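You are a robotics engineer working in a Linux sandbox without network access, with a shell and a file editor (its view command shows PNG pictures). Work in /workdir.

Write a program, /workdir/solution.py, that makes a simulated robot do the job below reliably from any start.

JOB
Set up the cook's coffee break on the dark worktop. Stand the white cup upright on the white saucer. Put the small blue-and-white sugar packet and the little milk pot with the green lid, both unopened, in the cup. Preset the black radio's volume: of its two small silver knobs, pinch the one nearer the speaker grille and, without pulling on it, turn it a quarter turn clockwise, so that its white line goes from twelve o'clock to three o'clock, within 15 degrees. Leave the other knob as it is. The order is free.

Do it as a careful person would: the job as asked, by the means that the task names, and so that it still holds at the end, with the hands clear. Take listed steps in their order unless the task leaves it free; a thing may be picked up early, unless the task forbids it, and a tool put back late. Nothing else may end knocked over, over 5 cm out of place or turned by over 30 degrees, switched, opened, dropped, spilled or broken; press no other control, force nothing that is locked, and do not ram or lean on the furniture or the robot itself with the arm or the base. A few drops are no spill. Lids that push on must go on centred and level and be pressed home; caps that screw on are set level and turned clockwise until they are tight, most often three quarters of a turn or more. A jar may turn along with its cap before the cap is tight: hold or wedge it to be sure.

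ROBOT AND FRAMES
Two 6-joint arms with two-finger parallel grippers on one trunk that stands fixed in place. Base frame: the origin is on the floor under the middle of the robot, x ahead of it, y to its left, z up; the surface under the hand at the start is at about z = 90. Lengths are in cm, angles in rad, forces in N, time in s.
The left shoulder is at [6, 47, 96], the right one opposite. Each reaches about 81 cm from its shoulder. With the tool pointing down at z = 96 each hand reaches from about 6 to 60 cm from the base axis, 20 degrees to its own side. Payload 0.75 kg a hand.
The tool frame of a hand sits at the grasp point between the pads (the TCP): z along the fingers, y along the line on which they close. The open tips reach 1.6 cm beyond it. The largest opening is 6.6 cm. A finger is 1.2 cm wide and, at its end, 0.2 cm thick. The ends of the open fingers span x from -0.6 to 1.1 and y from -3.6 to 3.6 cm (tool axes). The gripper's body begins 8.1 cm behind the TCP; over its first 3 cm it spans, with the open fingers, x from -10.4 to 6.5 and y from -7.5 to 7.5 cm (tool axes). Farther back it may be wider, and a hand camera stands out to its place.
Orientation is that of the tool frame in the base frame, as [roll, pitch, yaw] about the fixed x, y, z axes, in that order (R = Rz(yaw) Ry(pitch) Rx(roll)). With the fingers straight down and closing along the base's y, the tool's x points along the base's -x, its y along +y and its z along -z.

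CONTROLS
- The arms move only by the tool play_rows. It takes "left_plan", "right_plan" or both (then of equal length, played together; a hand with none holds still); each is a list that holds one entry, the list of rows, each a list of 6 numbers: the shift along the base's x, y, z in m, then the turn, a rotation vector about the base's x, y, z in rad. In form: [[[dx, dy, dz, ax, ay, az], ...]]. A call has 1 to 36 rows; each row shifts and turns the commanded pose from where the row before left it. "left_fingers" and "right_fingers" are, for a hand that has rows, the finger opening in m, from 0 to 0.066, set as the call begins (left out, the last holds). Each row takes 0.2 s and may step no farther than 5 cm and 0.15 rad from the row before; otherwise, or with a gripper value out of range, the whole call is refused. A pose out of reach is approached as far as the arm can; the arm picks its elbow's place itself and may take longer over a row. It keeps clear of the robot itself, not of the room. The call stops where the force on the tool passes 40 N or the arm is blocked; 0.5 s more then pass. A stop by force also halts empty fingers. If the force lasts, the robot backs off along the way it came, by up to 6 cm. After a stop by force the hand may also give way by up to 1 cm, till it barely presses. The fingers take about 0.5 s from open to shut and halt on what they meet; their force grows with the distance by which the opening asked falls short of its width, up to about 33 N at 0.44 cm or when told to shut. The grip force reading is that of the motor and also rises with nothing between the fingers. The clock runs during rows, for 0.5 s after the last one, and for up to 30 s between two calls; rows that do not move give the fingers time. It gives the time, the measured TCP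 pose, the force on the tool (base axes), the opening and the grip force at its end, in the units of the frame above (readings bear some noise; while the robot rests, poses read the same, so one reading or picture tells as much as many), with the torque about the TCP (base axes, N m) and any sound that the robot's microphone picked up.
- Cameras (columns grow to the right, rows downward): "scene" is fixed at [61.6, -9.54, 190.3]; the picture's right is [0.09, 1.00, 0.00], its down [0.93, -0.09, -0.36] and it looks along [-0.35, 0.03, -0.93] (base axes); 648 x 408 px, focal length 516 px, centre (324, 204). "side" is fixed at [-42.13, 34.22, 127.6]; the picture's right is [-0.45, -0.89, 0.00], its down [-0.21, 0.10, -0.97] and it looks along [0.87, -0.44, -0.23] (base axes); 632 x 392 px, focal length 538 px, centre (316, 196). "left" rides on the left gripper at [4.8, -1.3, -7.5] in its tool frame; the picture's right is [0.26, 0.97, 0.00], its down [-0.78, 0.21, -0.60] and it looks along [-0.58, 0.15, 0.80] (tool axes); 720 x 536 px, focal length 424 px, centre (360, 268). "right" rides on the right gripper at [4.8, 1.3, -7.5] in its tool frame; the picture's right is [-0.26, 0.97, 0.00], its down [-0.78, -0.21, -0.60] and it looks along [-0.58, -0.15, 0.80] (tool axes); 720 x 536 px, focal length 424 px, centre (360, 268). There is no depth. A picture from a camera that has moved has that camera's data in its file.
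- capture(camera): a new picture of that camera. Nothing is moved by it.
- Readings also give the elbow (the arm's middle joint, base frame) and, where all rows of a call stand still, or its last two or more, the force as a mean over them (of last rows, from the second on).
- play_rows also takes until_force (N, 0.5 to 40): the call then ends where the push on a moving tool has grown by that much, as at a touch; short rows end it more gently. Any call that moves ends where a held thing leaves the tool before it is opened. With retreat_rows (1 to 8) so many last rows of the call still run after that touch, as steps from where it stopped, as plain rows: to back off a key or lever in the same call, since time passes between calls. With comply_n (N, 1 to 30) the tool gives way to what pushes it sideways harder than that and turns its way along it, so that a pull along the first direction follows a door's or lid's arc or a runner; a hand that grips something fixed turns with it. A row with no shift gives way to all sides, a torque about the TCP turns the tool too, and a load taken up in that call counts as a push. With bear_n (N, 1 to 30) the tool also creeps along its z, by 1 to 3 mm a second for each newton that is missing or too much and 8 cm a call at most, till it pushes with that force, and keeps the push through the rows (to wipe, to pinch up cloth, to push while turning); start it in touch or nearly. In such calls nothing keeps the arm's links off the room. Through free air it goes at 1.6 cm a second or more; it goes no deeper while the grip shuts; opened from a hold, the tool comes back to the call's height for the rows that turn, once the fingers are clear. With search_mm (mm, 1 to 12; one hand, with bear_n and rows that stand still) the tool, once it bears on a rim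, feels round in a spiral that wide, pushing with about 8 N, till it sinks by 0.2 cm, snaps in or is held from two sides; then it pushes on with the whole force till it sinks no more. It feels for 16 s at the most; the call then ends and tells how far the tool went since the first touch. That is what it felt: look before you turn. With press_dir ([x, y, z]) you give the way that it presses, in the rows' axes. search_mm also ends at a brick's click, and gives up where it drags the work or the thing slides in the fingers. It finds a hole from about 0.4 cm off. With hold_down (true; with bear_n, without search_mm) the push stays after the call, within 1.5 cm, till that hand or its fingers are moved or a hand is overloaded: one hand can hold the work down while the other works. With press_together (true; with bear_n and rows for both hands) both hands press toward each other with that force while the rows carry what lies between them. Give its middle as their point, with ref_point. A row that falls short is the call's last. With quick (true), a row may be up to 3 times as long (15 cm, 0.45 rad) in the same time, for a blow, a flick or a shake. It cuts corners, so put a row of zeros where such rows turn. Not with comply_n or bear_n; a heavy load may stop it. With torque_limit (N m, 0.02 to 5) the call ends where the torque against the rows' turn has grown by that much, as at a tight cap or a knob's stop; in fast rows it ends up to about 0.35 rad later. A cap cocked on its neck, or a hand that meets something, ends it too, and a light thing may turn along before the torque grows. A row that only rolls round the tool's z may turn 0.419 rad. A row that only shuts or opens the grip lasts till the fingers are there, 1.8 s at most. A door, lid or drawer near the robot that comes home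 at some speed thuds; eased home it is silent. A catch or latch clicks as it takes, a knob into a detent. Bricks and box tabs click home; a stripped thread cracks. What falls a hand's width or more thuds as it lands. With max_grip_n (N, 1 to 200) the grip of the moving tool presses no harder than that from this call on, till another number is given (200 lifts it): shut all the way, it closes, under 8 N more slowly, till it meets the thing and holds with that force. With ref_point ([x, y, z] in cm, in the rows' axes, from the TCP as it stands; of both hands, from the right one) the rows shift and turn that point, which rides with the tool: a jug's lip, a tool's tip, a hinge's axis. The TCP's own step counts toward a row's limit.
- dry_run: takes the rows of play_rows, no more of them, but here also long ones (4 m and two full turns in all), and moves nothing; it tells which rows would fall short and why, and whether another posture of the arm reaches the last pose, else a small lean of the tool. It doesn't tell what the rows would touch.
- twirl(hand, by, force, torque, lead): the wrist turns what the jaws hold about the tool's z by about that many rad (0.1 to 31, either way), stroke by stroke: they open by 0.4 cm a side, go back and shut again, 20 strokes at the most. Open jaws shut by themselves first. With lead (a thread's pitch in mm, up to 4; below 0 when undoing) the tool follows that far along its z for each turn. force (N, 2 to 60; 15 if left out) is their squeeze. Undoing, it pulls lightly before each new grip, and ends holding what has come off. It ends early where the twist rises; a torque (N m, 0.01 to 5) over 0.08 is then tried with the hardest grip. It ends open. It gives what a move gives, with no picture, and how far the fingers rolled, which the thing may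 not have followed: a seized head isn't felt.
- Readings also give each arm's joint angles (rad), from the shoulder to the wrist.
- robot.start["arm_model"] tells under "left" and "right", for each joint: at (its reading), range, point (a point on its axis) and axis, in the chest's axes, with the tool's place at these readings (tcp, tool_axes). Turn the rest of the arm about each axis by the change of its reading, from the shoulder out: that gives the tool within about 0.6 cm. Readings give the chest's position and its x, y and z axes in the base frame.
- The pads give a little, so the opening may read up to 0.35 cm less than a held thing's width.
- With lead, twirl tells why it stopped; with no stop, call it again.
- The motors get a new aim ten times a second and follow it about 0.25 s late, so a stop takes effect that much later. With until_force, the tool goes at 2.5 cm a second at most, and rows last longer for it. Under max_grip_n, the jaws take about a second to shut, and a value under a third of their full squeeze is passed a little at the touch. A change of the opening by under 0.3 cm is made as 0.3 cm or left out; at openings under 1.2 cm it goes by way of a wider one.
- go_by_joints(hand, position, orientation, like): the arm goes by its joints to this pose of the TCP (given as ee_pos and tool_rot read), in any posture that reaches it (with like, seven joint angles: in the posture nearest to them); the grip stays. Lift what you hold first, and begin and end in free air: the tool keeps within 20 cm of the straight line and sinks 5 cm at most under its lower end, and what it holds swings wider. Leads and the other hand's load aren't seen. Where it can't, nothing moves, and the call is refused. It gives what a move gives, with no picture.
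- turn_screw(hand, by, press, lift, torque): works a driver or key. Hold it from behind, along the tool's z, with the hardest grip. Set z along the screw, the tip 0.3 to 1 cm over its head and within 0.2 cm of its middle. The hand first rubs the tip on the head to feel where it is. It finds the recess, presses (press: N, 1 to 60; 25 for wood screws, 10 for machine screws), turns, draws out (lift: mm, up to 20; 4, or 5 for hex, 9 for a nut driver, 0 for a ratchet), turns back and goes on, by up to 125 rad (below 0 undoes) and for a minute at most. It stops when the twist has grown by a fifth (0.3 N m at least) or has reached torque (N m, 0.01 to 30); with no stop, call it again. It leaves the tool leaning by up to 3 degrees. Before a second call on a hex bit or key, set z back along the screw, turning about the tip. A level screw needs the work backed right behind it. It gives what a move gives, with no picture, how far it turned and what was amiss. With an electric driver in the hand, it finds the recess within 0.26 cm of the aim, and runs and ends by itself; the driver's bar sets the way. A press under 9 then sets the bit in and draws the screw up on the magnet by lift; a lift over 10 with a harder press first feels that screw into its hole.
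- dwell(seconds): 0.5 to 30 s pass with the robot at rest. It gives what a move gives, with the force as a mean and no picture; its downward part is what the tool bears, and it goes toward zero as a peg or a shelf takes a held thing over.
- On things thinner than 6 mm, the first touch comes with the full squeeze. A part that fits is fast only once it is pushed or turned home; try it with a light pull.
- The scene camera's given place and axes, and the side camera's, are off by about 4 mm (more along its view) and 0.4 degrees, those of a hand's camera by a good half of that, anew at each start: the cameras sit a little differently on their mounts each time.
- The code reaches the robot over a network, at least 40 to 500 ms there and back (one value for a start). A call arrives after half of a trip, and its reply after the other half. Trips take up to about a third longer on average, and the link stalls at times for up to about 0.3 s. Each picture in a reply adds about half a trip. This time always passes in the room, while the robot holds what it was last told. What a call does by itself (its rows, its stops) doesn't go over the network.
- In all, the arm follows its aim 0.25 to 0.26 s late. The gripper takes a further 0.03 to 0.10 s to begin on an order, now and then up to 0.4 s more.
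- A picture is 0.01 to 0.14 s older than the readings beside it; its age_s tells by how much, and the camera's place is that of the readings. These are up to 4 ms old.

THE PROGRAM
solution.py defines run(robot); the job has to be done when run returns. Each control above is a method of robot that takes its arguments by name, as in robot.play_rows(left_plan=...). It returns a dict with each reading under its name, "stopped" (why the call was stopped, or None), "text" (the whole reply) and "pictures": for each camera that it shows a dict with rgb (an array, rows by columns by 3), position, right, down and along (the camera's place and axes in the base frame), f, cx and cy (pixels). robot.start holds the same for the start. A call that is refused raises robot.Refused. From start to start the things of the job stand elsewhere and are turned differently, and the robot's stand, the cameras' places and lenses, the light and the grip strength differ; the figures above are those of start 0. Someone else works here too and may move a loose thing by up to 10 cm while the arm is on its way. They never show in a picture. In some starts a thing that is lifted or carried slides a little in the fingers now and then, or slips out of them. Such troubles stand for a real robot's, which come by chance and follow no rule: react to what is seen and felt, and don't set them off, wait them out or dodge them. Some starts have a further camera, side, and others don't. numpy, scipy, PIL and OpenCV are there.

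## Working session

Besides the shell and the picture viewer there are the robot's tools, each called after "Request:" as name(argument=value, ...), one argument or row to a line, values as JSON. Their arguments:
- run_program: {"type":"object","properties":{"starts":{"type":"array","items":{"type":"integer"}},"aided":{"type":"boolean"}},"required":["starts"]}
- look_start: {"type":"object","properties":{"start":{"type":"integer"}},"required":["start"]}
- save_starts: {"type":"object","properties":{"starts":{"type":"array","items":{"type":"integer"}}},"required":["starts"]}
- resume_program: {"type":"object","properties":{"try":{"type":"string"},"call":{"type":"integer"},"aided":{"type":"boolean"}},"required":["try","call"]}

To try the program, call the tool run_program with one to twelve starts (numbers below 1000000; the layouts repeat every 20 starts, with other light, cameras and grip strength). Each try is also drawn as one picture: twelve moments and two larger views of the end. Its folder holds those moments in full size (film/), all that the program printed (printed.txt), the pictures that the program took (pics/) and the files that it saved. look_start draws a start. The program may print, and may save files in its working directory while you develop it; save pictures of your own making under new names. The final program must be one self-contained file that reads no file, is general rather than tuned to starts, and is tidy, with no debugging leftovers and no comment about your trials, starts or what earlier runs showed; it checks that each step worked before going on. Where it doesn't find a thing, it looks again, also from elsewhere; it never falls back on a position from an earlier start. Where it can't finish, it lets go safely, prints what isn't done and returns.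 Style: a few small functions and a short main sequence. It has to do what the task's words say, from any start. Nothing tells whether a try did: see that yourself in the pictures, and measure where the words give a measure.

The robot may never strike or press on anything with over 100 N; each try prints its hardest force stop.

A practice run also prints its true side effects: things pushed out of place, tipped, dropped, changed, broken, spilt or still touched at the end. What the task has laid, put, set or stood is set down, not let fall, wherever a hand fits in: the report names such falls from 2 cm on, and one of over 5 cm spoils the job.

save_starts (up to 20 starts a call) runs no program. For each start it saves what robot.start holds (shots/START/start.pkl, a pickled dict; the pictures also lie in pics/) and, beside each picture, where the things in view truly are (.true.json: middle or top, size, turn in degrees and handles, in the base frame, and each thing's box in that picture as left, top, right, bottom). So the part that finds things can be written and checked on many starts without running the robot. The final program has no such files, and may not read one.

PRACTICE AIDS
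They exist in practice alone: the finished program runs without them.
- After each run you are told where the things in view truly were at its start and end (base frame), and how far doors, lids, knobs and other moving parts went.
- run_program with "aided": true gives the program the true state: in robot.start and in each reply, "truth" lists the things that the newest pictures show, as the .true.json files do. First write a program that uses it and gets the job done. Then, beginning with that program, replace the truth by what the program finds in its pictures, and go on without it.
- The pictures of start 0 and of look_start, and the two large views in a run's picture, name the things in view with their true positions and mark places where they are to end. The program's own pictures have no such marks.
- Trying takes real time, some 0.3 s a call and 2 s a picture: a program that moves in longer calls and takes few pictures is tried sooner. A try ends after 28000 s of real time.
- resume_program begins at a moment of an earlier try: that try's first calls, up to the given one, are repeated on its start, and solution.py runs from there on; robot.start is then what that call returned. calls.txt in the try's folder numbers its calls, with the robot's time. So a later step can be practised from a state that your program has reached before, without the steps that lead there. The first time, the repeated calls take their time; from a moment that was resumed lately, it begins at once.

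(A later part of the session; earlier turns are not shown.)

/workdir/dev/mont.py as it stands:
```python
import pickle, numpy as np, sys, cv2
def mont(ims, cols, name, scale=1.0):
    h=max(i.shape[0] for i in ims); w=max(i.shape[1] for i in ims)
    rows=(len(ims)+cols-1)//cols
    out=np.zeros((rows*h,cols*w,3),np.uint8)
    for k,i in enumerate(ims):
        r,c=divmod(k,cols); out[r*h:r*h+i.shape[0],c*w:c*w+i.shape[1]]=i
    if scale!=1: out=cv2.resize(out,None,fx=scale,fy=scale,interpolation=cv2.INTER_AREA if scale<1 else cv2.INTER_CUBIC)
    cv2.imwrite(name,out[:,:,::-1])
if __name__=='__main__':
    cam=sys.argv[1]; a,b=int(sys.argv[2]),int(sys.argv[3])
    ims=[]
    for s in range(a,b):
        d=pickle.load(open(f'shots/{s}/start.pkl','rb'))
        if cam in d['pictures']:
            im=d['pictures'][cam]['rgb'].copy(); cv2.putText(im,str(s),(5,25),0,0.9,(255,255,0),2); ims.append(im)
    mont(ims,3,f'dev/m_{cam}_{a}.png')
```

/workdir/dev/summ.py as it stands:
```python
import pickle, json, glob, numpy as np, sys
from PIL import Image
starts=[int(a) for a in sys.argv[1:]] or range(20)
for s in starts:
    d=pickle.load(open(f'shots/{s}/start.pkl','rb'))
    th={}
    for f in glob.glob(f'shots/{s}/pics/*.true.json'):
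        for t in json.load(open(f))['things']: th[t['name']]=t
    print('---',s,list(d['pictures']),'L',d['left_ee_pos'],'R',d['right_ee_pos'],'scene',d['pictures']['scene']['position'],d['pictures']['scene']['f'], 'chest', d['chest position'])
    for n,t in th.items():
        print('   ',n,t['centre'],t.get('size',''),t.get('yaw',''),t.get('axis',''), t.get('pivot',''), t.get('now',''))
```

```bash
cd /workdir; ls runs/003_start0 runs/003_start0/pics | head -60; sed -n 24,200p runs/003_start0/printed.txt | cut -c1-200 | grep -v "^{'stopped"; cat runs/003_start0/calls.txt | head -8 | cut -c1-200
```

```text
runs/003_start0:
calls.txt
film
film.png
log.pkl
pics
printed.txt
solution.py

runs/003_start0/pics:
000_left.json
000_left.png
000_right.json
000_right.png
000_scene.json
000_scene.png
000_side.json
000_side.png
005_left.json
005_left.png
031_left.json
031_left.png
033_left.json
033_left.png
036_left.json
036_left.png
038_left.json
038_left.png
041_left.json
041_left.png
043_left.json
043_left.png
046_left.json
046_left.png
048_left.json
048_left.png
053_left.json
053_left.png
054_side.json
054_side.png
057_left.json
057_left.png
058_side.json
058_side.png
062_left.json
062_left.png
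063_side.json
063_side.png
066_left.json
066_left.png
067_side.json
067_side.png
chest axes: [[1.0, 0.0, 0.0], [0.0, 1.0, 0.0], [0.0, 0.0, 1.0]]
go[ 27.8  22.  115.4] t 1.7 err [0.   0.   0.01] [0. 0. 0.] F [-1.5, 3.7, -5.1] w 6.6 0.0 None []
go[ 27.8  22.  115.4] t 2.5 err [0.   0.   0.02] [0. 0. 0.] F [-2.6, 2.7, -3.8] w 6.6 0.2 None []
go[ 27.8  22.  115.4] t 3.4 err [0.   0.   0.02] [0. 0. 0.] F [-1.8, 2.0, -3.5] w 6.6 0.0 None []
['stopped', 'text', 'taken', 'truth', 'pictures', 'last'] taken
go[ 28.   22.  115.4] t 4.4 err [-0.18  0.04  0.03] [ 0.   -0.    0.13] F [-9.0, 9.2, -10.7] w 6.6 0.0 None []
go[ 28.2  22.  115.4] t 5.3 err [-0.3   0.09  0.1 ] [ 0.   -0.    0.13] F [-9.8, 10.3, -14.2] w 6.6 0.0 None []
go[ 28.4  22.  115.4] t 6.1 err [-0.19  0.09  0.04] [ 0.   -0.    0.13] F [-11.0, 11.2, -14.2] w 6.6 0.0 None []
go[ 28.6  22.  115.4] t 7.0 err [-0.23  0.08  0.08] [ 0.   -0.    0.13] F [-11.2, 11.1, -14.9] w 6.6 0.0 None []
go[ 28.4  22.  115.4] t 7.8 err [-0.02  0.08  0.09] [ 0.   -0.    0.13] F [-3.5, 5.4, -5.9] w 6.6 0.1 None []
go[ 28.2  22.  115.4] t 8.7 err [0.1  0.   0.09] [0. 0. 0.] F [5.6, -4.4, 9.0] w 6.6 0.1 None []
go[ 28.   22.  115.4] t 9.6 err [ 0.11 -0.11  0.02] [ 0.11  0.11 -0.  ] F [7.6, -6.9, 10.4] w 6.6 0.1 None []
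go[ 27.8  22.  115.4] t 10.5 err [ 0.17 -0.19 -0.29] [ 0.4   0.29 -0.  ] F [10.6, -10.9, 11.0] w 6.6 0.0 None []
go[ 27.8  22.3 115.4] t 11.3 err [ 0.25 -0.43 -0.49] [0.52 0.52 0.11] F [11.5, -13.0, 11.9] w 6.6 0.1 None []
go[ 27.8  22.6 115.4] t 12.2 err [ 0.24 -0.43 -0.44] [0.52 0.52 0.11] F [11.0, -13.3, 11.4] w 6.6 0.1 None []
go[ 27.8  22.9 115.4] t 13.1 err [ 0.18 -0.4  -0.43] [0.52 0.4  0.11] F [10.9, -13.5, 13.0] w 6.6 0.0 None []
go[ 27.8  22.6 115.4] t 13.9 err [ 0.16 -0.1  -0.42] [0.4  0.4  0.11] F [0.7, 1.9, -7.3] w 6.6 0.0 None []
go[ 27.8  22.3 115.4] t 14.8 err [ 0.04  0.06 -0.35] [ 0.4   0.29 -0.  ] F [-4.5, 6.3, -12.0] w 6.6 0.1 None []
go[ 27.8  22.  115.4] t 15.6 err [-0.03  0.18 -0.1 ] [0. 0. 0.] F [-7.2, 9.7, -13.8] w 6.6 0.1 None []
go[ 27.8  22.  115.7] t 16.4 err [-0.06  0.2   0.07] [-0.17 -0.23  0.  ] F [-8.8, 11.7, -14.1] w 6.6 0.0 None []
go[ 27.8  22.  116. ] t 17.3 err [-0.11  0.26  0.09] [-0.29 -0.23  0.  ] F [-10.4, 12.3, -14.6] w 6.6 0.1 None []
go[ 27.8  22.  116.3] t 18.1 err [-0.13  0.15  0.07] [-0.29 -0.23  0.  ] F [-9.0, 12.5, -14.7] w 6.6 0.1 None []
go[ 27.8  22.  116. ] t 19.0 err [-0.1   0.11  0.41] [-0.4  -0.29  0.  ] F [0.0, 1.0, 3.9] w 6.6 0.1 None []
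go[ 27.8  22.  115.7] t 19.9 err [-0.04 -0.01  0.39] [-0.4  -0.29  0.  ] F [5.4, -4.2, 9.8] w 6.6 0.0 None []
go[ 27.8  22.  115.4] t 20.7 err [ 0.02 -0.07  0.28] [-0.29 -0.23  0.  ] F [5.6, -6.1, 9.7] w 6.6 0.0 None []
go[ 35  20 112] t 22.5 err [-0.27  0.15  0.05] [ 0.26  0.29 -0.09] F [-14.5, 12.5, -11.4] w 6.6 0.0 None []
go[ 35  20 112] t 24.8 err [-0.17  0.05  0.06] [-0.25  0.2   0.6 ] F [-8.9, 8.9, -7.9] w 6.6 0.0 None []
go[ 35  20 112] t 28.2 err [-0.07  0.02  0.06] [ 0.01 -0.19 -0.4 ] F [2.6, 0.8, 3.0] w 6.6 0.1 None []
go[ 40  15 108] t 31.7 err [-0.01 -0.06 -0.96] [ 0.69  1.37 -0.09] F [12.5, -13.4, 7.3] w 6.6 0.1 None []
go[ 35   5 110] t 33.8 err [-0.27  0.5  -0.3 ] [ 0.31  1.02 -0.32] F [-9.9, 15.4, -9.7] w 6.6 0.1 None []
go[ 40   0 105] t 35.6 err [-0.54  0.33 -0.49] [ 0.23  0.97 -0.63] F [-11.6, 17.1, -6.1] w 6.6 0.0 None []
go[ 30  25 120] t 39.5 err [ 1.71 -3.42 -3.01] [-1.88 -4.78 -5.59] F [-1.3, 1.7, -10.5] w 6.6 0.0 None []
go[ 30  25 104] t 42.1 err [ 1.24 -2.89 -2.5 ] [-0.39 -5.32 -6.34] F [12.2, -11.7, 4.5] w 6.6 0.1 None []
dwell t 44.9 err [ 1.17 -2.88 -2.54] [-0.27 -5.5  -6.27] F [11.2, -10.0, 3.0] w 6.6 0.0 None []
go[ 30.  25. 104.] t 46.0 err [ 1.18 -2.92 -2.54] [-0.4  -5.6  -6.28] F [8.4, -11.0, 2.2] w 4.99 0.0 None []
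go[ 30.  25. 104.] t 46.8 err [ 1.17 -2.91 -2.54] [-0.4  -5.6  -6.28] F [7.2, -9.3, 2.6] w 4.99 0.0 None []
go[ 30.  25. 104.] t 48.3 err [ 1.18 -2.89 -2.54] [-0.4  -5.6  -6.28] F [6.4, -7.7, -0.6] w 3.6 0.0 None []
go[ 30.  25. 104.] t 49.2 err [ 1.17 -2.88 -2.54] [-0.4  -5.6  -6.28] F [7.6, -5.8, -0.1] w 3.6 0.2 None []
go[ 30.  25. 104.] t 50.9 err [ 1.17 -2.86 -2.52] [-0.41 -5.72 -6.28] F [4.7, -5.1, -0.6] w 2.2 0.1 None []
go[ 30.  25. 104.] t 51.7 err [ 1.17 -2.87 -2.51] [-0.41 -5.72 -6.28] F [5.3, -4.5, -0.7] w 2.2 0.1 None []
go[ 30.  25. 104.] t 53.2 err [ 1.18 -2.91 -2.5 ] [-0.52 -5.77 -6.28] F [9.2, -9.9, 4.0] w 0.0 25.6 None []
go[ 30.  25. 104.] t 54.0 err [ 1.18 -2.9  -2.51] [-0.52 -5.77 -6.28] F [8.2, -9.2, 1.4] w 0.0 25.3 None []
1 0.8 s play_rows
2 1.7 s play_rows
3 2.5 s play_rows
4 3.4 s play_rows
5 3.5 s capture
6 4.4 s play_rows
7 5.3 s play_rows
8 6.1 s play_rows
```

```bash
cd /workdir; python3 - <<'E'
import sys; sys.path.insert(0,'dev')
from mont import *
L=pickle.load(open('runs/003_start0/log.pkl','rb'))
print(L[7]['last']['text'])
ims=[r['pictures']['left']['rgb'] for r in L if 'left' in r['pictures']]
mont([ims[i] for i in (2,4,5,6,8,9,10,11,12)],3,'dev/a.png',0.8)
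ims=[r['pictures']['side']['rgb'] for r in L if 'side' in r['pictures']]
mont([(255*(i[120:330,60:260]/255.)**0.6).astype(np.uint8) for i in ims],4,'dev/b.png',2.2)
E
```

```text
clock: 39.5
left_ee_pos: [31.71, 21.58, 116.99]
left_tool_rot: [-3.112, -0.264, 3.035]
left_contact_force: [-1.3, 1.7, -10.5]
left_wrist_torque: [-0.13, -0.27, 0.09]
left_grip_width: 6.6
left_gripper_force: 0.0
left_joint angles: [0.686, 0.232, 0.0, 0.909, 0.208, 2.194, 0.688]
left_elbow: [15.79, 38.9, 123.79]
left hand out of reach, approached as far as the arm can: row 15 (row 15: joint 5 at its end (1 is at the shoulder); short by 1.8 cm and 0.07 rad)
right_ee_pos: [29.98, -46.99, 115.83]
right_tool_rot: [-3.14, -0.01, -3.138]
right_contact_force: [-0.2, 0.6, -0.7]
right_wrist_torque: [-0.03, 0.02, -0.02]
right_grip_width: 6.6
right_gripper_force: 0.0
right_joint angles: [0.002, -0.335, 0.0, 1.583, -0.002, 1.904, -0.003]
right_elbow: [1.81, -47.0, 126.3]
left joints allow a turn about the tool's z of: [3.665, -2.269]
chest position: [-0.01, -0.01, 95.99]
chest axes: [[1.0, 0.0, 0.0], [0.0, 1.0, 0.0], [0.0, 0.0, 1.0]]
```

View /workdir/dev/a.png

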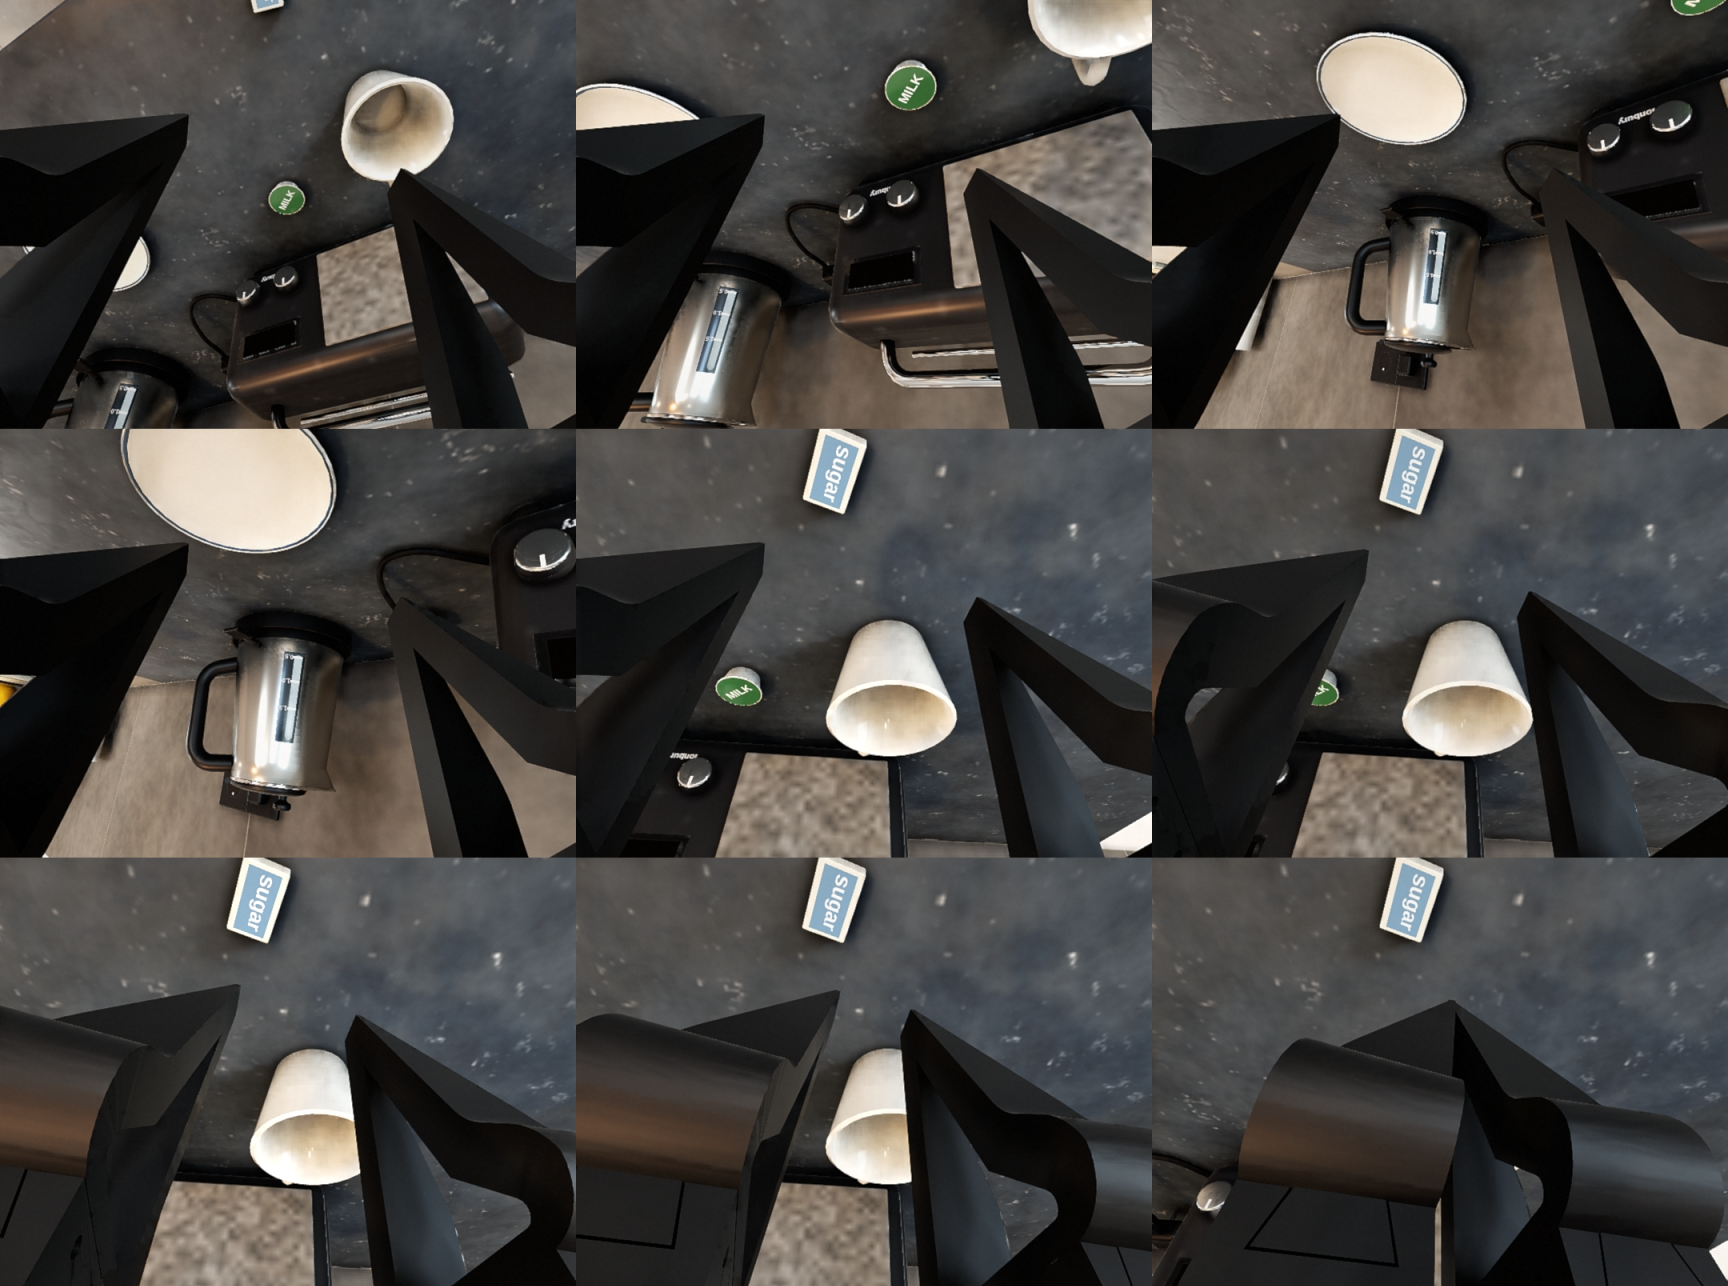

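View /workdir/dev/b.png

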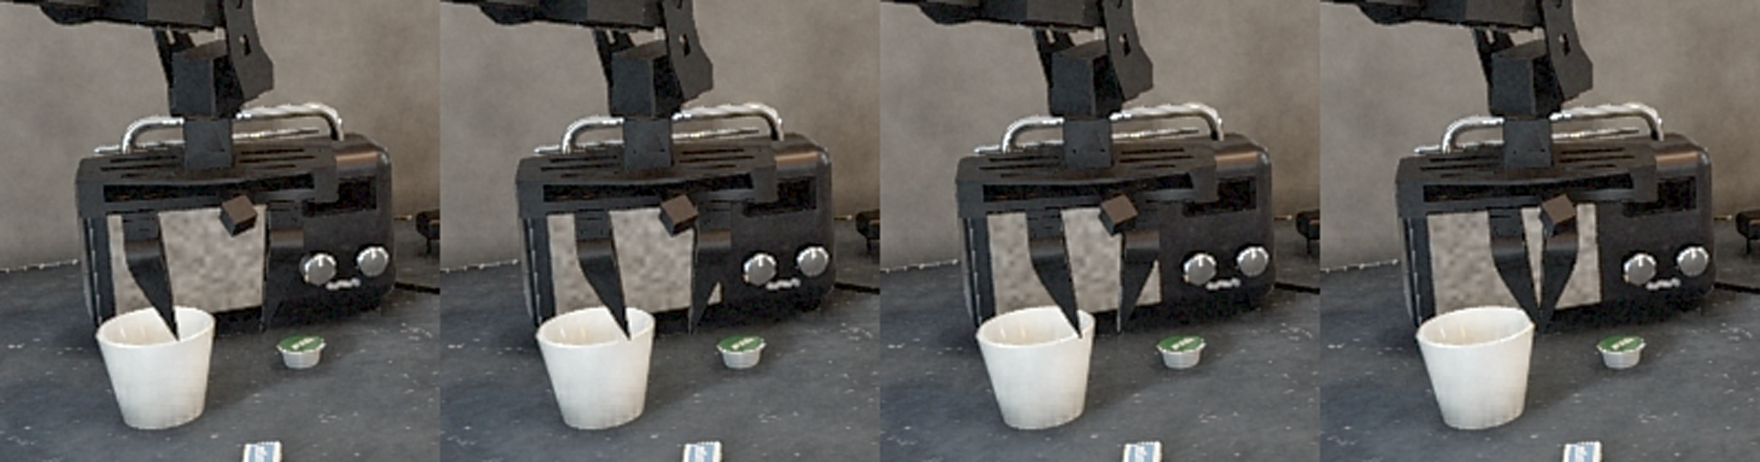

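```bash
cd /workdir; cat > dev/exp_base.py <<'E'
import numpy as np, pickle
from scipy.spatial.transform import Rotation as Rot
LOG=[]
def pose(r,h): return np.array(r[h+'_ee_pos']), Rot.from_euler('xyz',r[h+'_tool_rot']).as_matrix()
def rot(ax,d): return Rot.from_euler(ax,d,degrees=True).as_matrix()
def tool(yaw=0,tilt=0,spin=0):
    return rot('z',yaw)@rot('y',-tilt)@rot('z',spin)@np.diag([-1.,1,-1])
class B:
    def __init__(s,robot):
        s.robot=robot; s.last=robot.start; s.cmd={h:list(pose(robot.start,h)) for h in('left','right')}
    def go(s,h,p,R,step=3.0,**kw):
        cmd=s.cmd[h]
        d=np.array(p,float)-cmd[0]; w=Rot.from_matrix(R@cmd[1].T).as_rotvec()
        n=int(max(1,np.ceil(np.linalg.norm(d)/step),np.ceil(np.linalg.norm(w)/0.13)))
        r=s.robot.play_rows(**{h+'_plan':[[list(d/n/100)+list(w/n)]*n]},**kw)
        cmd[0]=np.array(p,float); cmd[1]=R; s.last=r
        if 'out of reach' in r['text'] or r['stopped']:
            print('SHORT',p,[l for l in r['text'].split('\n') if 'reach' in l],r['stopped']); s.cmd[h]=list(pose(r,h))
        return r
    def snap(s,*cams):
        for c in cams:
            r=s.robot.capture(camera=c); r['last']={k:v for k,v in s.last.items() if k!='pictures'}; r['cam']=c; LOG.append(r)
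E
cat dev/exp_base.py > solution.py; cat >> solution.py <<'E'
def run(robot):
    b=B(robot)
    b.go('left',(28,14,122),tool(0),left_fingers=0.036)
    b.go('right',(28,-30,125),tool(60,40))
    b.go('right',(27,-8,130),tool(82,78))
    for yaw in (-90,-60,-30,0,30,60,90):
        b.go('left',(28,14,122),tool(yaw)); b.snap('right')
    b.go('left',(28,14,122),tool(90),left_fingers=0.0); b.go('left',(28,14,122),tool(90)); b.snap('right')
    b.go('left',(28,8,127),tool(90),left_fingers=0.036); b.go('left',(28,8,127),tool(90)); b.snap('right')
    b.go('left',(28,8,127),tool(0)); b.snap('right')
    pickle.dump(LOG,open('log.pkl','wb'))
E
```

```text
(no output)
```

Request:
run_program(
  starts=[1],
  aided=true,
)

```text
start 1: the program ran to its end; ended at 22 s after 25 calls; force stops 0; side effects: none; picture: runs/004_start1/film.png
truly, at the start (base frame, cm): coffee cup middle [32.8, 8.2, 93.3], turned -26.0 degrees; saucer by the waffle iron middle [42.2, -19.5, 90.9], turned 173.0 degrees; sugar cube pack middle [39.1, -4.7, 90.6], turned -137.0 degrees; milk portion middle [46.3, 7.5, 90.8], turned 24.0 degrees; radio volume knob middle [54.1, -5.2, 95.6], turned to 0.0 degrees (shut 0.0, open 270.0); radio tuning knob middle [54.1, -9.9, 95.6], turned to 0.0 degrees (shut 0.0, open 270.0); radio middle [59.2, 0.0, 99.6], turned -90.0 degrees; radio cord middle [61.3, -17.4, 91.3]; far cupboard left drawer middle [46.0, 19.5, 76.4], slid to 0.0 (shut 0.0, open 39.0)
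truly, at the end (base frame, cm): coffee cup middle [32.8, 8.2, 93.3], turned -26.0 degrees; saucer by the waffle iron middle [42.2, -19.5, 90.9], turned 173.0 degrees; sugar cube pack middle [39.1, -4.7, 90.6], turned -137.0 degrees; milk portion middle [46.3, 7.5, 90.8], turned 24.0 degrees; radio volume knob middle [54.1, -5.2, 95.6], turned to 0.0 degrees (shut 0.0, open 270.0); radio middle [59.2, 0.0, 99.6], turned -90.0 degrees; radio tuning knob middle [54.1, -9.9, 95.6], turned to 0.0 degrees (shut 0.0, open 270.0)
truly, parts that move: radio volume knob turns from 0 (shut) to 270 (open) degrees: 0 at the start, 0 to 0 on the way, 0 at the end; radio tuning knob turns from 0 (shut) to 270 (open) degrees: 0 at the start, 0 to 0 on the way, 0 at the end; far cupboard left drawer slides from 0 (shut) to 390 (open) mm: 0 at the start, 0 to 0 on the way, 0 at the end; kettle lid turns from 0 (shut) to 82 (open) degrees: -0 at the start, -0 to -0 on the way, -0 at the end
SHORT (28, 14, 122) ['left hand out of reach, approached as far as the arm can: row 3 (row 3: joint 5 at its end (1 is at the shoulder); short by 2.7 cm and 0.0 rad)'] None
SHORT (28, 14, 122) ['left hand out of reach, approached as far as the arm can: row 4 (row 4: joint 5 at its end (1 is at the shoulder); short by 0.4 cm and 0.122 rad)'] None
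SHORT (28, 14, 122) ['left hand out of reach, approached as far as the arm can: row 2 (row 2: joint 5 at its end (1 is at the shoulder); short by 0.5 cm and 0.122 rad)'] None
SHORT (28, 14, 122) ['left hand out of reach, approached as far as the arm can: row 1 (row 1: joint 5 at its end (1 is at the shoulder); short by 1.9 cm and 0.035 rad)'] None
SHORT (28, 14, 122) ['left hand out of reach, approached as far as the arm can: row 1 (row 1: joint 5 at its end (1 is at the shoulder); short by 0.4 cm and 0.052 rad)'] None
SHORT (28, 14, 122) ['left hand out of reach, approached as far as the arm can: row 2 (row 2: joint 5 at its end (1 is at the shoulder); short by 0.4 cm and 0.052 rad)'] None
SHORT (28, 14, 122) ['left hand out of reach, approached as far as the arm can: row 2 (row 2: joint 5 at its end (1 is at the shoulder); short by 0.3 cm and 0.07 rad)'] None
SHORT (28, 14, 122) ['left hand out of reach, approached as far as the arm can: row 3 (row 3: joint 5 at its end (1 is at the shoulder); short by 0.3 cm and 0.07 rad)'] None
SHORT (28, 14, 122) ['left hand out of reach, approached as far as the arm can: row 2 (row 2: joint 5 at its end (1 is at the shoulder); short by 0.3 cm and 0.052 rad)'] None
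SHORT (28, 14, 122) ['left hand out of reach, approached as far as the arm can: row 2 (row 2: joint 5 at its end (1 is at the shoulder); short by 0.3 cm and 0.07 rad)'] None
SHORT (28, 8, 127) ['left hand out of reach, approached as far as the arm can: row 1 (row 1: joint 5 at its end (1 is at the shoulder); short by 1.0 cm and 0.105 rad)'] None
SHORT (28, 8, 127) ['left hand out of reach, approached as far as the arm can: row 1 (row 1: joint 5 at its end (1 is at the shoulder); short by 1.1 cm and 0.087 rad)'] None
SHORT (28, 8, 127) ['left hand out of reach, approached as far as the arm can: row 1 (row 1: joint 5 at its end (1 is at the shoulder); short by 1.4 cm and 0.105 rad)'] None
```

```bash
cd /workdir; python3 - <<'E'
import sys; sys.path.insert(0,'dev')
from mont import *
from scipy.spatial.transform import Rotation as Rot
L=pickle.load(open('runs/004_start1/log.pkl','rb'))
ims=[]
for r in L:
    p=r['pictures']['right']; im=(255*(p['rgb']/255.)**0.55).astype(np.uint8).copy()
    P=np.array(r['last']['left_ee_pos']); R=Rot.from_euler('xyz',r['last']['left_tool_rot']).as_matrix()
    def pr(X):
        d=P+R@np.array(X,float)-p['position']; z=d@p['along']; return (int(p['cx']+p['f']*d@p['right']/z),int(p['cy']+p['f']*d@p['down']/z))
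    for ax,c in zip(np.eye(3),[(255,0,0),(0,255,0),(0,0,255)]): cv2.line(im,pr([0,0,0]),pr(ax*2),c,1)
    ims.append(im[::-1,::-1].copy())
mont([ims[i] for i in (0,2,3,5,6,7)],3,'dev/a.png',0.85)
E
```

```text
(no output)
```

View /workdir/dev/a.png

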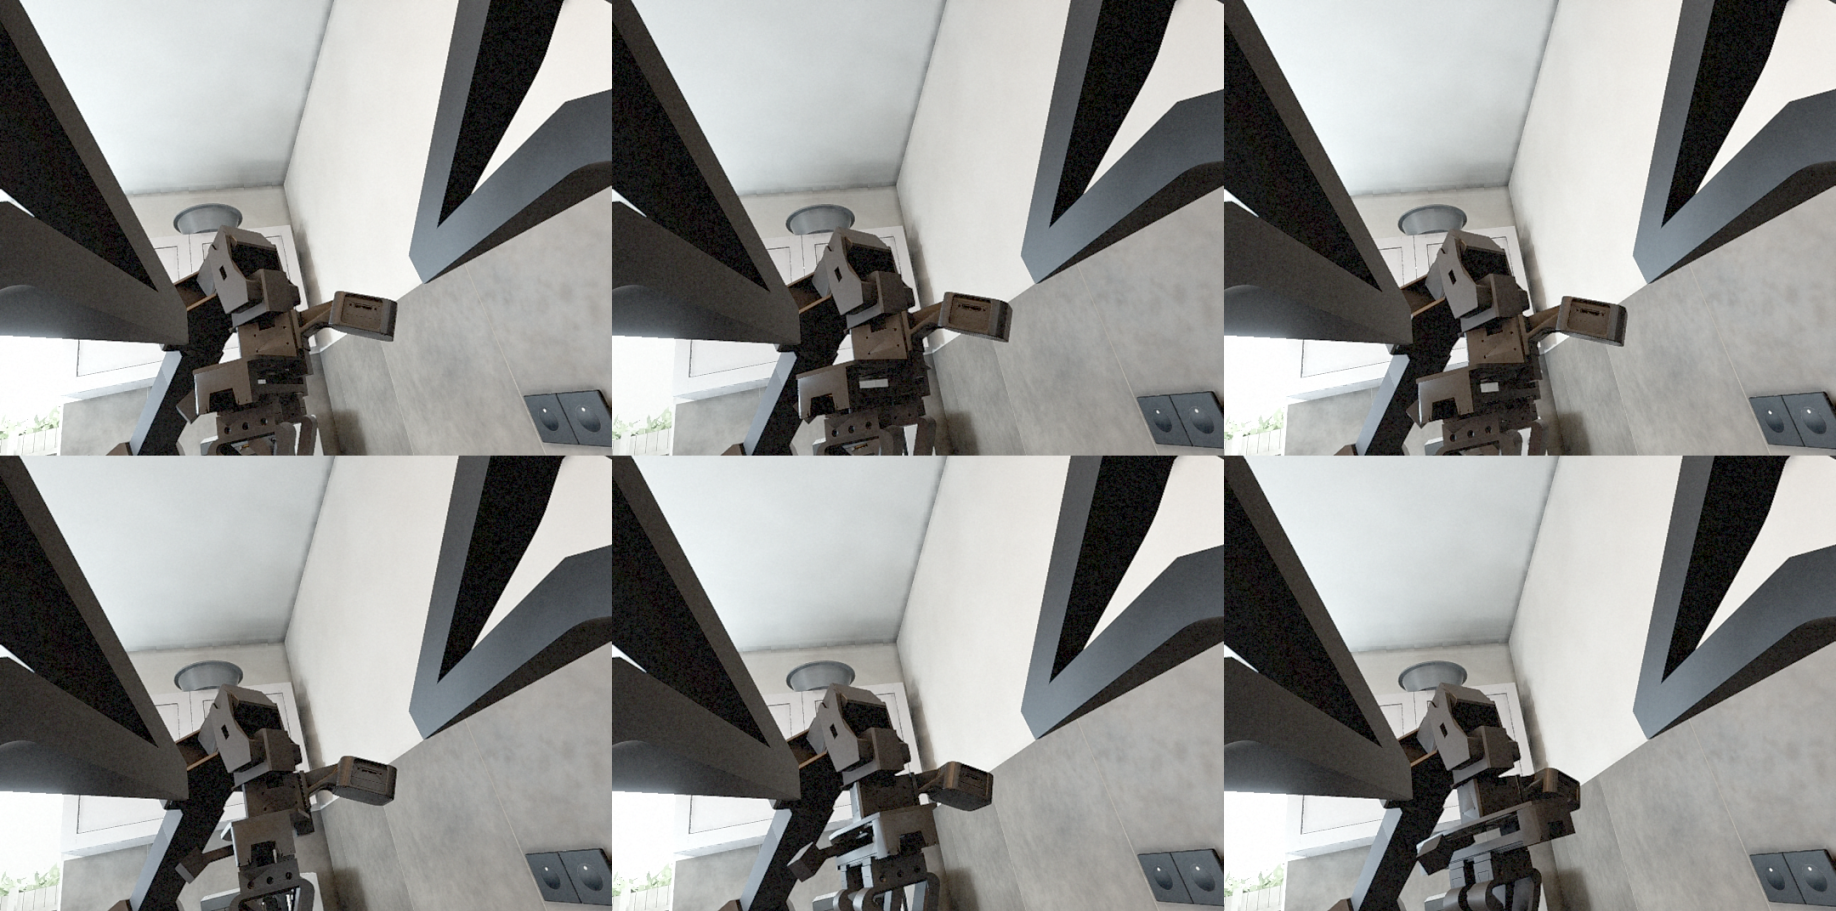

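```bash
cd /workdir; cat dev/exp_base.py > solution.py; cat >> solution.py <<'E'
def run(robot):
    b=B(robot)
    b.go('left',(28,14,113),tool(0),left_fingers=0.036)
    b.go('right',(28,-25,120),tool(60,40))
    b.go('right',(28,-3,115),tool(97,62))
    for yaw in (-90,-60,-30,0,30,60,90):
        b.go('left',(28,14,113),tool(yaw)); b.snap('right')
    b.go('left',(28,14,113),tool(90),left_fingers=0.0); b.go('left',(28,14,113),tool(90)); b.snap('right')
    b.go('left',(28,14,113),tool(90),left_fingers=0.066); b.go('left',(28,14,113),tool(90)); b.snap('right')
    pickle.dump(LOG,open('log.pkl','wb'))
E
```

```text
(no output)
```

Request:
run_program(
  starts=[1],
)

```text
start 1: the program ran to its end; ended at 26 s after 23 calls; force stops 0; side effects: none; picture: runs/005_start1/film.png
truly, at the start (base frame, cm): coffee cup middle [32.8, 8.2, 93.3], turned -26.0 degrees; saucer by the waffle iron middle [42.2, -19.5, 90.9], turned 173.0 degrees; sugar cube pack middle [39.1, -4.7, 90.6], turned -137.0 degrees; milk portion middle [46.3, 7.5, 90.8], turned 24.0 degrees; radio volume knob middle [54.1, -5.2, 95.6], turned to 0.0 degrees (shut 0.0, open 270.0); radio tuning knob middle [54.1, -9.9, 95.6], turned to 0.0 degrees (shut 0.0, open 270.0); radio middle [59.2, 0.0, 99.6], turned -90.0 degrees; radio cord middle [61.3, -17.4, 91.3]; far cupboard left drawer middle [46.0, 19.5, 76.4], slid to 0.0 (shut 0.0, open 39.0)
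truly, at the end (base frame, cm): coffee cup middle [32.8, 8.2, 93.3], turned -26.0 degrees; saucer by the waffle iron middle [42.2, -19.5, 90.9], turned 173.0 degrees; sugar cube pack middle [39.1, -4.7, 90.6], turned -137.0 degrees; milk portion middle [46.3, 7.5, 90.8], turned 24.0 degrees; radio volume knob middle [54.1, -5.2, 95.6], turned to 0.0 degrees (shut 0.0, open 270.0); radio tuning knob middle [54.1, -9.9, 95.6], turned to 0.0 degrees (shut 0.0, open 270.0); radio middle [59.2, 0.0, 99.6], turned -90.0 degrees; far cupboard left drawer middle [46.0, 19.5, 76.4], slid to 0.0 (shut 0.0, open 39.0); radio cord middle [61.3, -17.4, 91.3]
truly, parts that move: radio volume knob turns from 0 (shut) to 270 (open) degrees: 0 at the start, 0 to 0 on the way, 0 at the end; radio tuning knob turns from 0 (shut) to 270 (open) degrees: 0 at the start, 0 to 0 on the way, 0 at the end; far cupboard left drawer slides from 0 (shut) to 390 (open) mm: 0 at the start, 0 to 0 on the way, 0 at the end
```

```bash
cd /workdir; python3 - <<'E'
import sys,glob; sys.path.insert(0,'dev')
from mont import *
from scipy.spatial.transform import Rotation as Rot
L=pickle.load(open(sorted(glob.glob('runs/*/log.pkl'))[-1],'rb'))
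ims=[]
for r in L:
    p=r['pictures']['right']; im=(255*(p['rgb']/255.)**0.55).astype(np.uint8).copy()
    P=np.array(r['last']['left_ee_pos']); R=Rot.from_euler('xyz',r['last']['left_tool_rot']).as_matrix()
    def pr(X):
        d=P+R@np.array(X,float)-p['position']; z=d@p['along']; return (int(p['cx']+p['f']*d@p['right']/z),int(p['cy']+p['f']*d@p['down']/z))
    for ax,c in zip(np.eye(3),[(255,0,0),(0,255,0),(0,0,255)]): cv2.line(im,pr([0,0,0]),pr(ax*2),c,1)
    ims.append(im[::-1,::-1].copy())
mont([ims[i] for i in (0,2,3,5,6,7)],3,'dev/a.png',0.85)
E
```

```text
(no output)
```

View /workdir/dev/a.png

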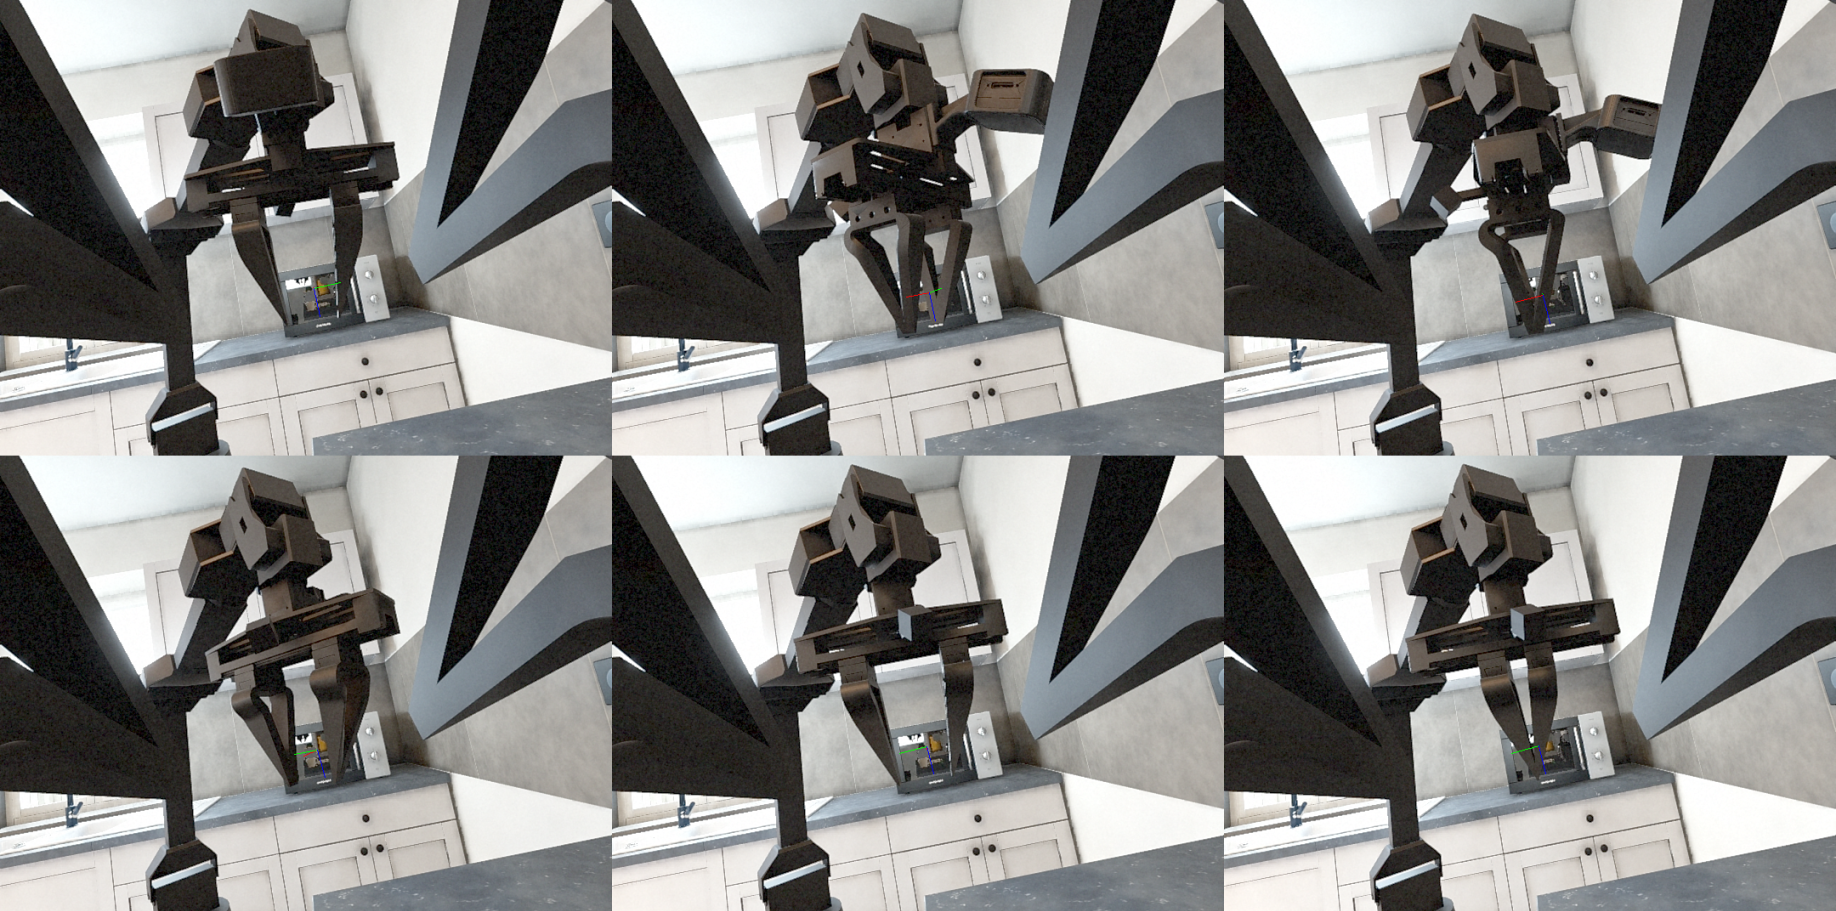

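```bash
cd /workdir; python3 - <<'E'
import sys,glob; sys.path.insert(0,'dev')
from mont import *
from scipy.spatial.transform import Rotation as Rot
L=pickle.load(open(sorted(glob.glob('runs/*/log.pkl'))[-1],'rb'))
ims=[]
S=28
for i,ax,off in [(3,0,-2.3),(3,0,0),(0,1,0),(7,1,0)]:
    r=L[i]
    p=r['pictures']['right']; im=(255*(p['rgb']/255.)**0.5).astype(np.uint8).copy()
    P=np.array(r['last']['left_ee_pos']); R=Rot.from_euler('xyz',r['last']['left_tool_rot']).as_matrix()
    print(R.T@(p['position']-P))
    a0,a1=(-13,8) if ax==0 else (-9,9)
    if off: a0,a1=-5,7
    a,z=np.meshgrid(np.arange(a0,a1,1/S),np.arange(-24,4,1/S))
    X=np.zeros(a.shape+(3,)); X[...,ax]=a; X[...,1-ax]=off; X[...,2]=z
    d=P+X@R.T-p['position']; zz=d@p['along']
    o=cv2.remap(im,(p['cx']+p['f']*(d@p['right'])/zz).astype('f4'),(p['cy']+p['f']*(d@p['down'])/zz).astype('f4'),cv2.INTER_CUBIC)
    g=o.copy()
    for k in range(a0,a1): cv2.line(g,((k-a0)*S,0),((k-a0)*S,9999),(255,0,0) if k==0 else (0,200,0),1); 
    for k in range(-24,4): cv2.line(g,(0,(k+24)*S),(9999,(k+24)*S),(255,0,0) if k==0 else (0,200,0),1)
    o=cv2.addWeighted(o,0.6,g,0.4,0)
    for k in range(a0,a1,2): cv2.putText(o,str(k),((k-a0)*S,12),0,0.4,(255,0,0),1)
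    for k in range(-22,4,2): cv2.putText(o,str(k),(0,(k+24)*S),0,0.4,(255,0,0),1)
    ims.append(o)
cv2.imwrite('dev/a.png',np.hstack(ims)[:,:,::-1])
E
```

```text
[  0.22922363 -26.18180418  -1.94565836]
[  0.22922363 -26.18180418  -1.94565836]
[-26.42305852  -0.29112059  -1.46970312]
[26.29113913  0.07399933 -2.02005633]
```

View /workdir/dev/a.png

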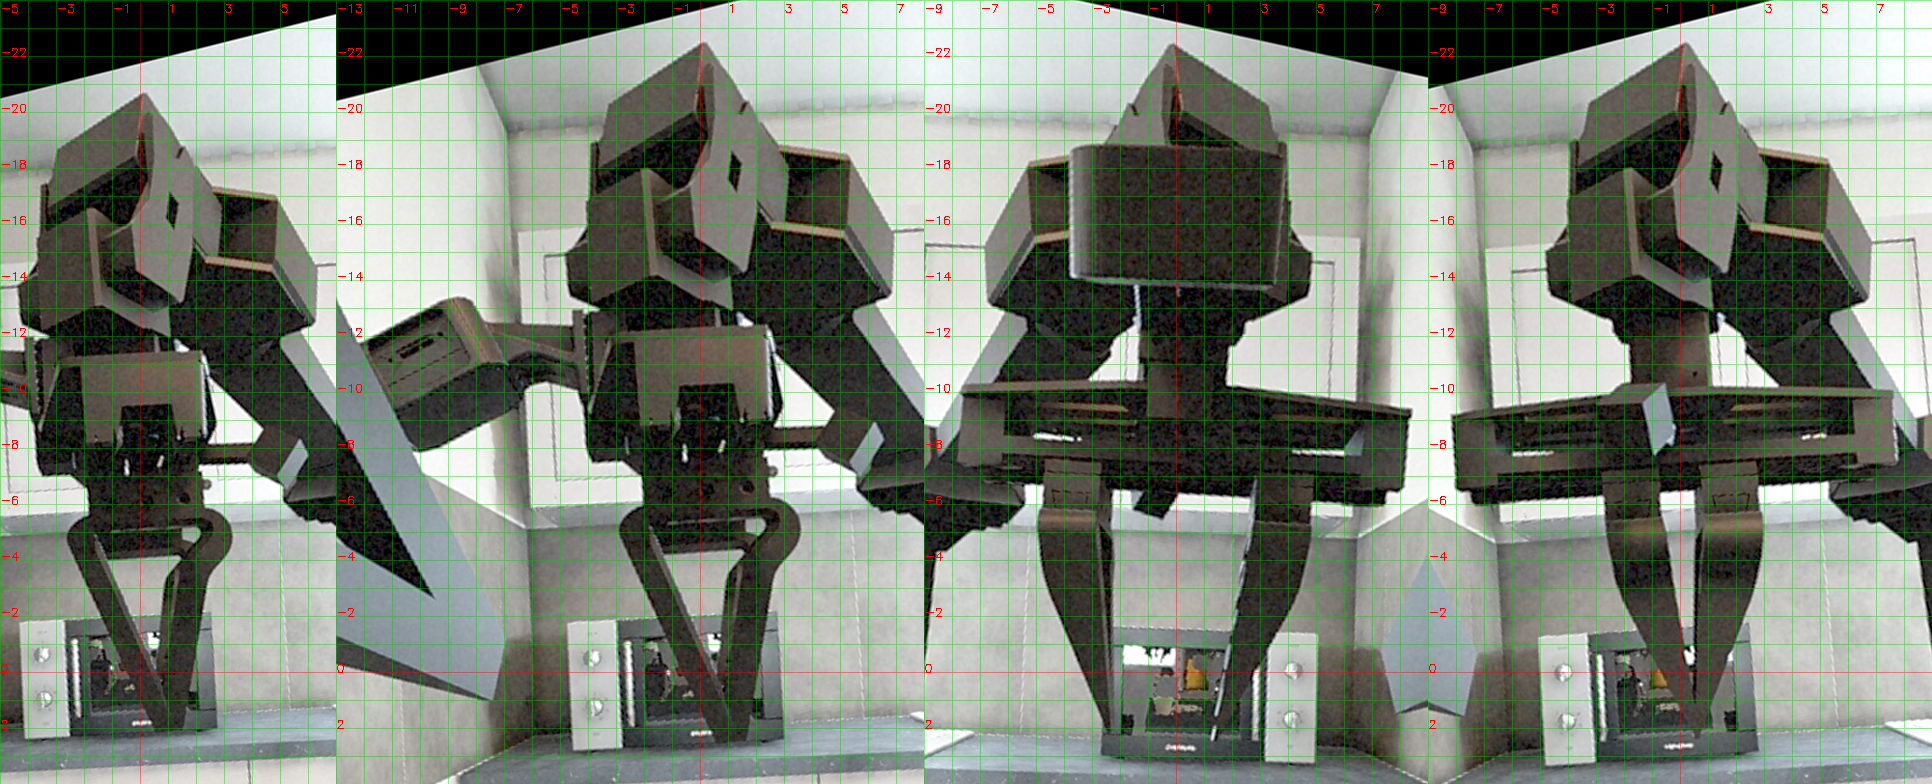

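```bash
cd /workdir
cat dev/exp_base.py > solution.py; cat >> solution.py <<'E'
def ok(h,p,R):
    S=np.array([6,47 if h=='left' else -47,96.]); W=p-20*R[:,2]; d=W-S; D=np.linalg.norm(d)
    if D>58.5: return False
    a=np.arccos((30.585**2+D*D-900)/(2*30.585*D)); el=np.arcsin(d[2]/D)+a
    u=np.array([d[0],d[1],0])/np.hypot(d[0],d[1]); E=S+30.585*(u*np.cos(el)+np.array([0,0,1])*np.sin(el))
    f=(W-E)/30; q=np.arccos(f@R[:,2])
    return 0.4<q<2.1
def run(robot):
    b=B(robot); rng=np.random.default_rng(1)
    th={t['name']:np.array(t['centre']) for t in robot.start['truth']}
    for h,sg in(('right',-1),('left',1)): b.go(h,(28,sg*45,114),tool(0))
    for h,sg in(('right',-1),('left',1)):
        n=0; tries=0
        while n<16 and tries<20000:
            tries+=1
            p=np.array([rng.uniform(22,39),sg*rng.uniform(-8,28),rng.uniform(105,118)])
            R=tool(rng.uniform(-70,70),rng.uniform(0,45),rng.uniform(-50,50))
            if not ok(h,p,R): continue
            c0,R0=b.cmd[h]; w=Rot.from_matrix(R@R0.T).as_rotvec()
            if not all(ok(h,c0+(p-c0)*t,Rot.from_rotvec(w*t).as_matrix()@R0) for t in(.2,.4,.6,.8)): continue
            C=p+R@[4.8,-1.3*sg,-7.5]; A=R@np.array([[.26*sg,.97,0],[-.78,.21*sg,-.6],[-.58,.15*sg,.8]]).T
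            seen=0
            for k,X in list(th.items())+[('milk g',th['radio']+[-4.3,4,0])]:
                if k[:4] in('milk','suga','sauc','coff'):
                    d=(X-C)@A; u,v=360+424*d[:2]/d[2]
                    seen+= d[2]>0 and ((60<u<660 and 40<v<130) or (250<u<470 and 40<v<480))
            if seen<3: continue
            b.go(h,p,R); b.snap(h); n+=1
        b.go(h,(28,sg*45,114),tool(0))
    pickle.dump((robot.start['truth'],LOG),open('log.pkl','wb'))
E
```

```text
(no output)
```

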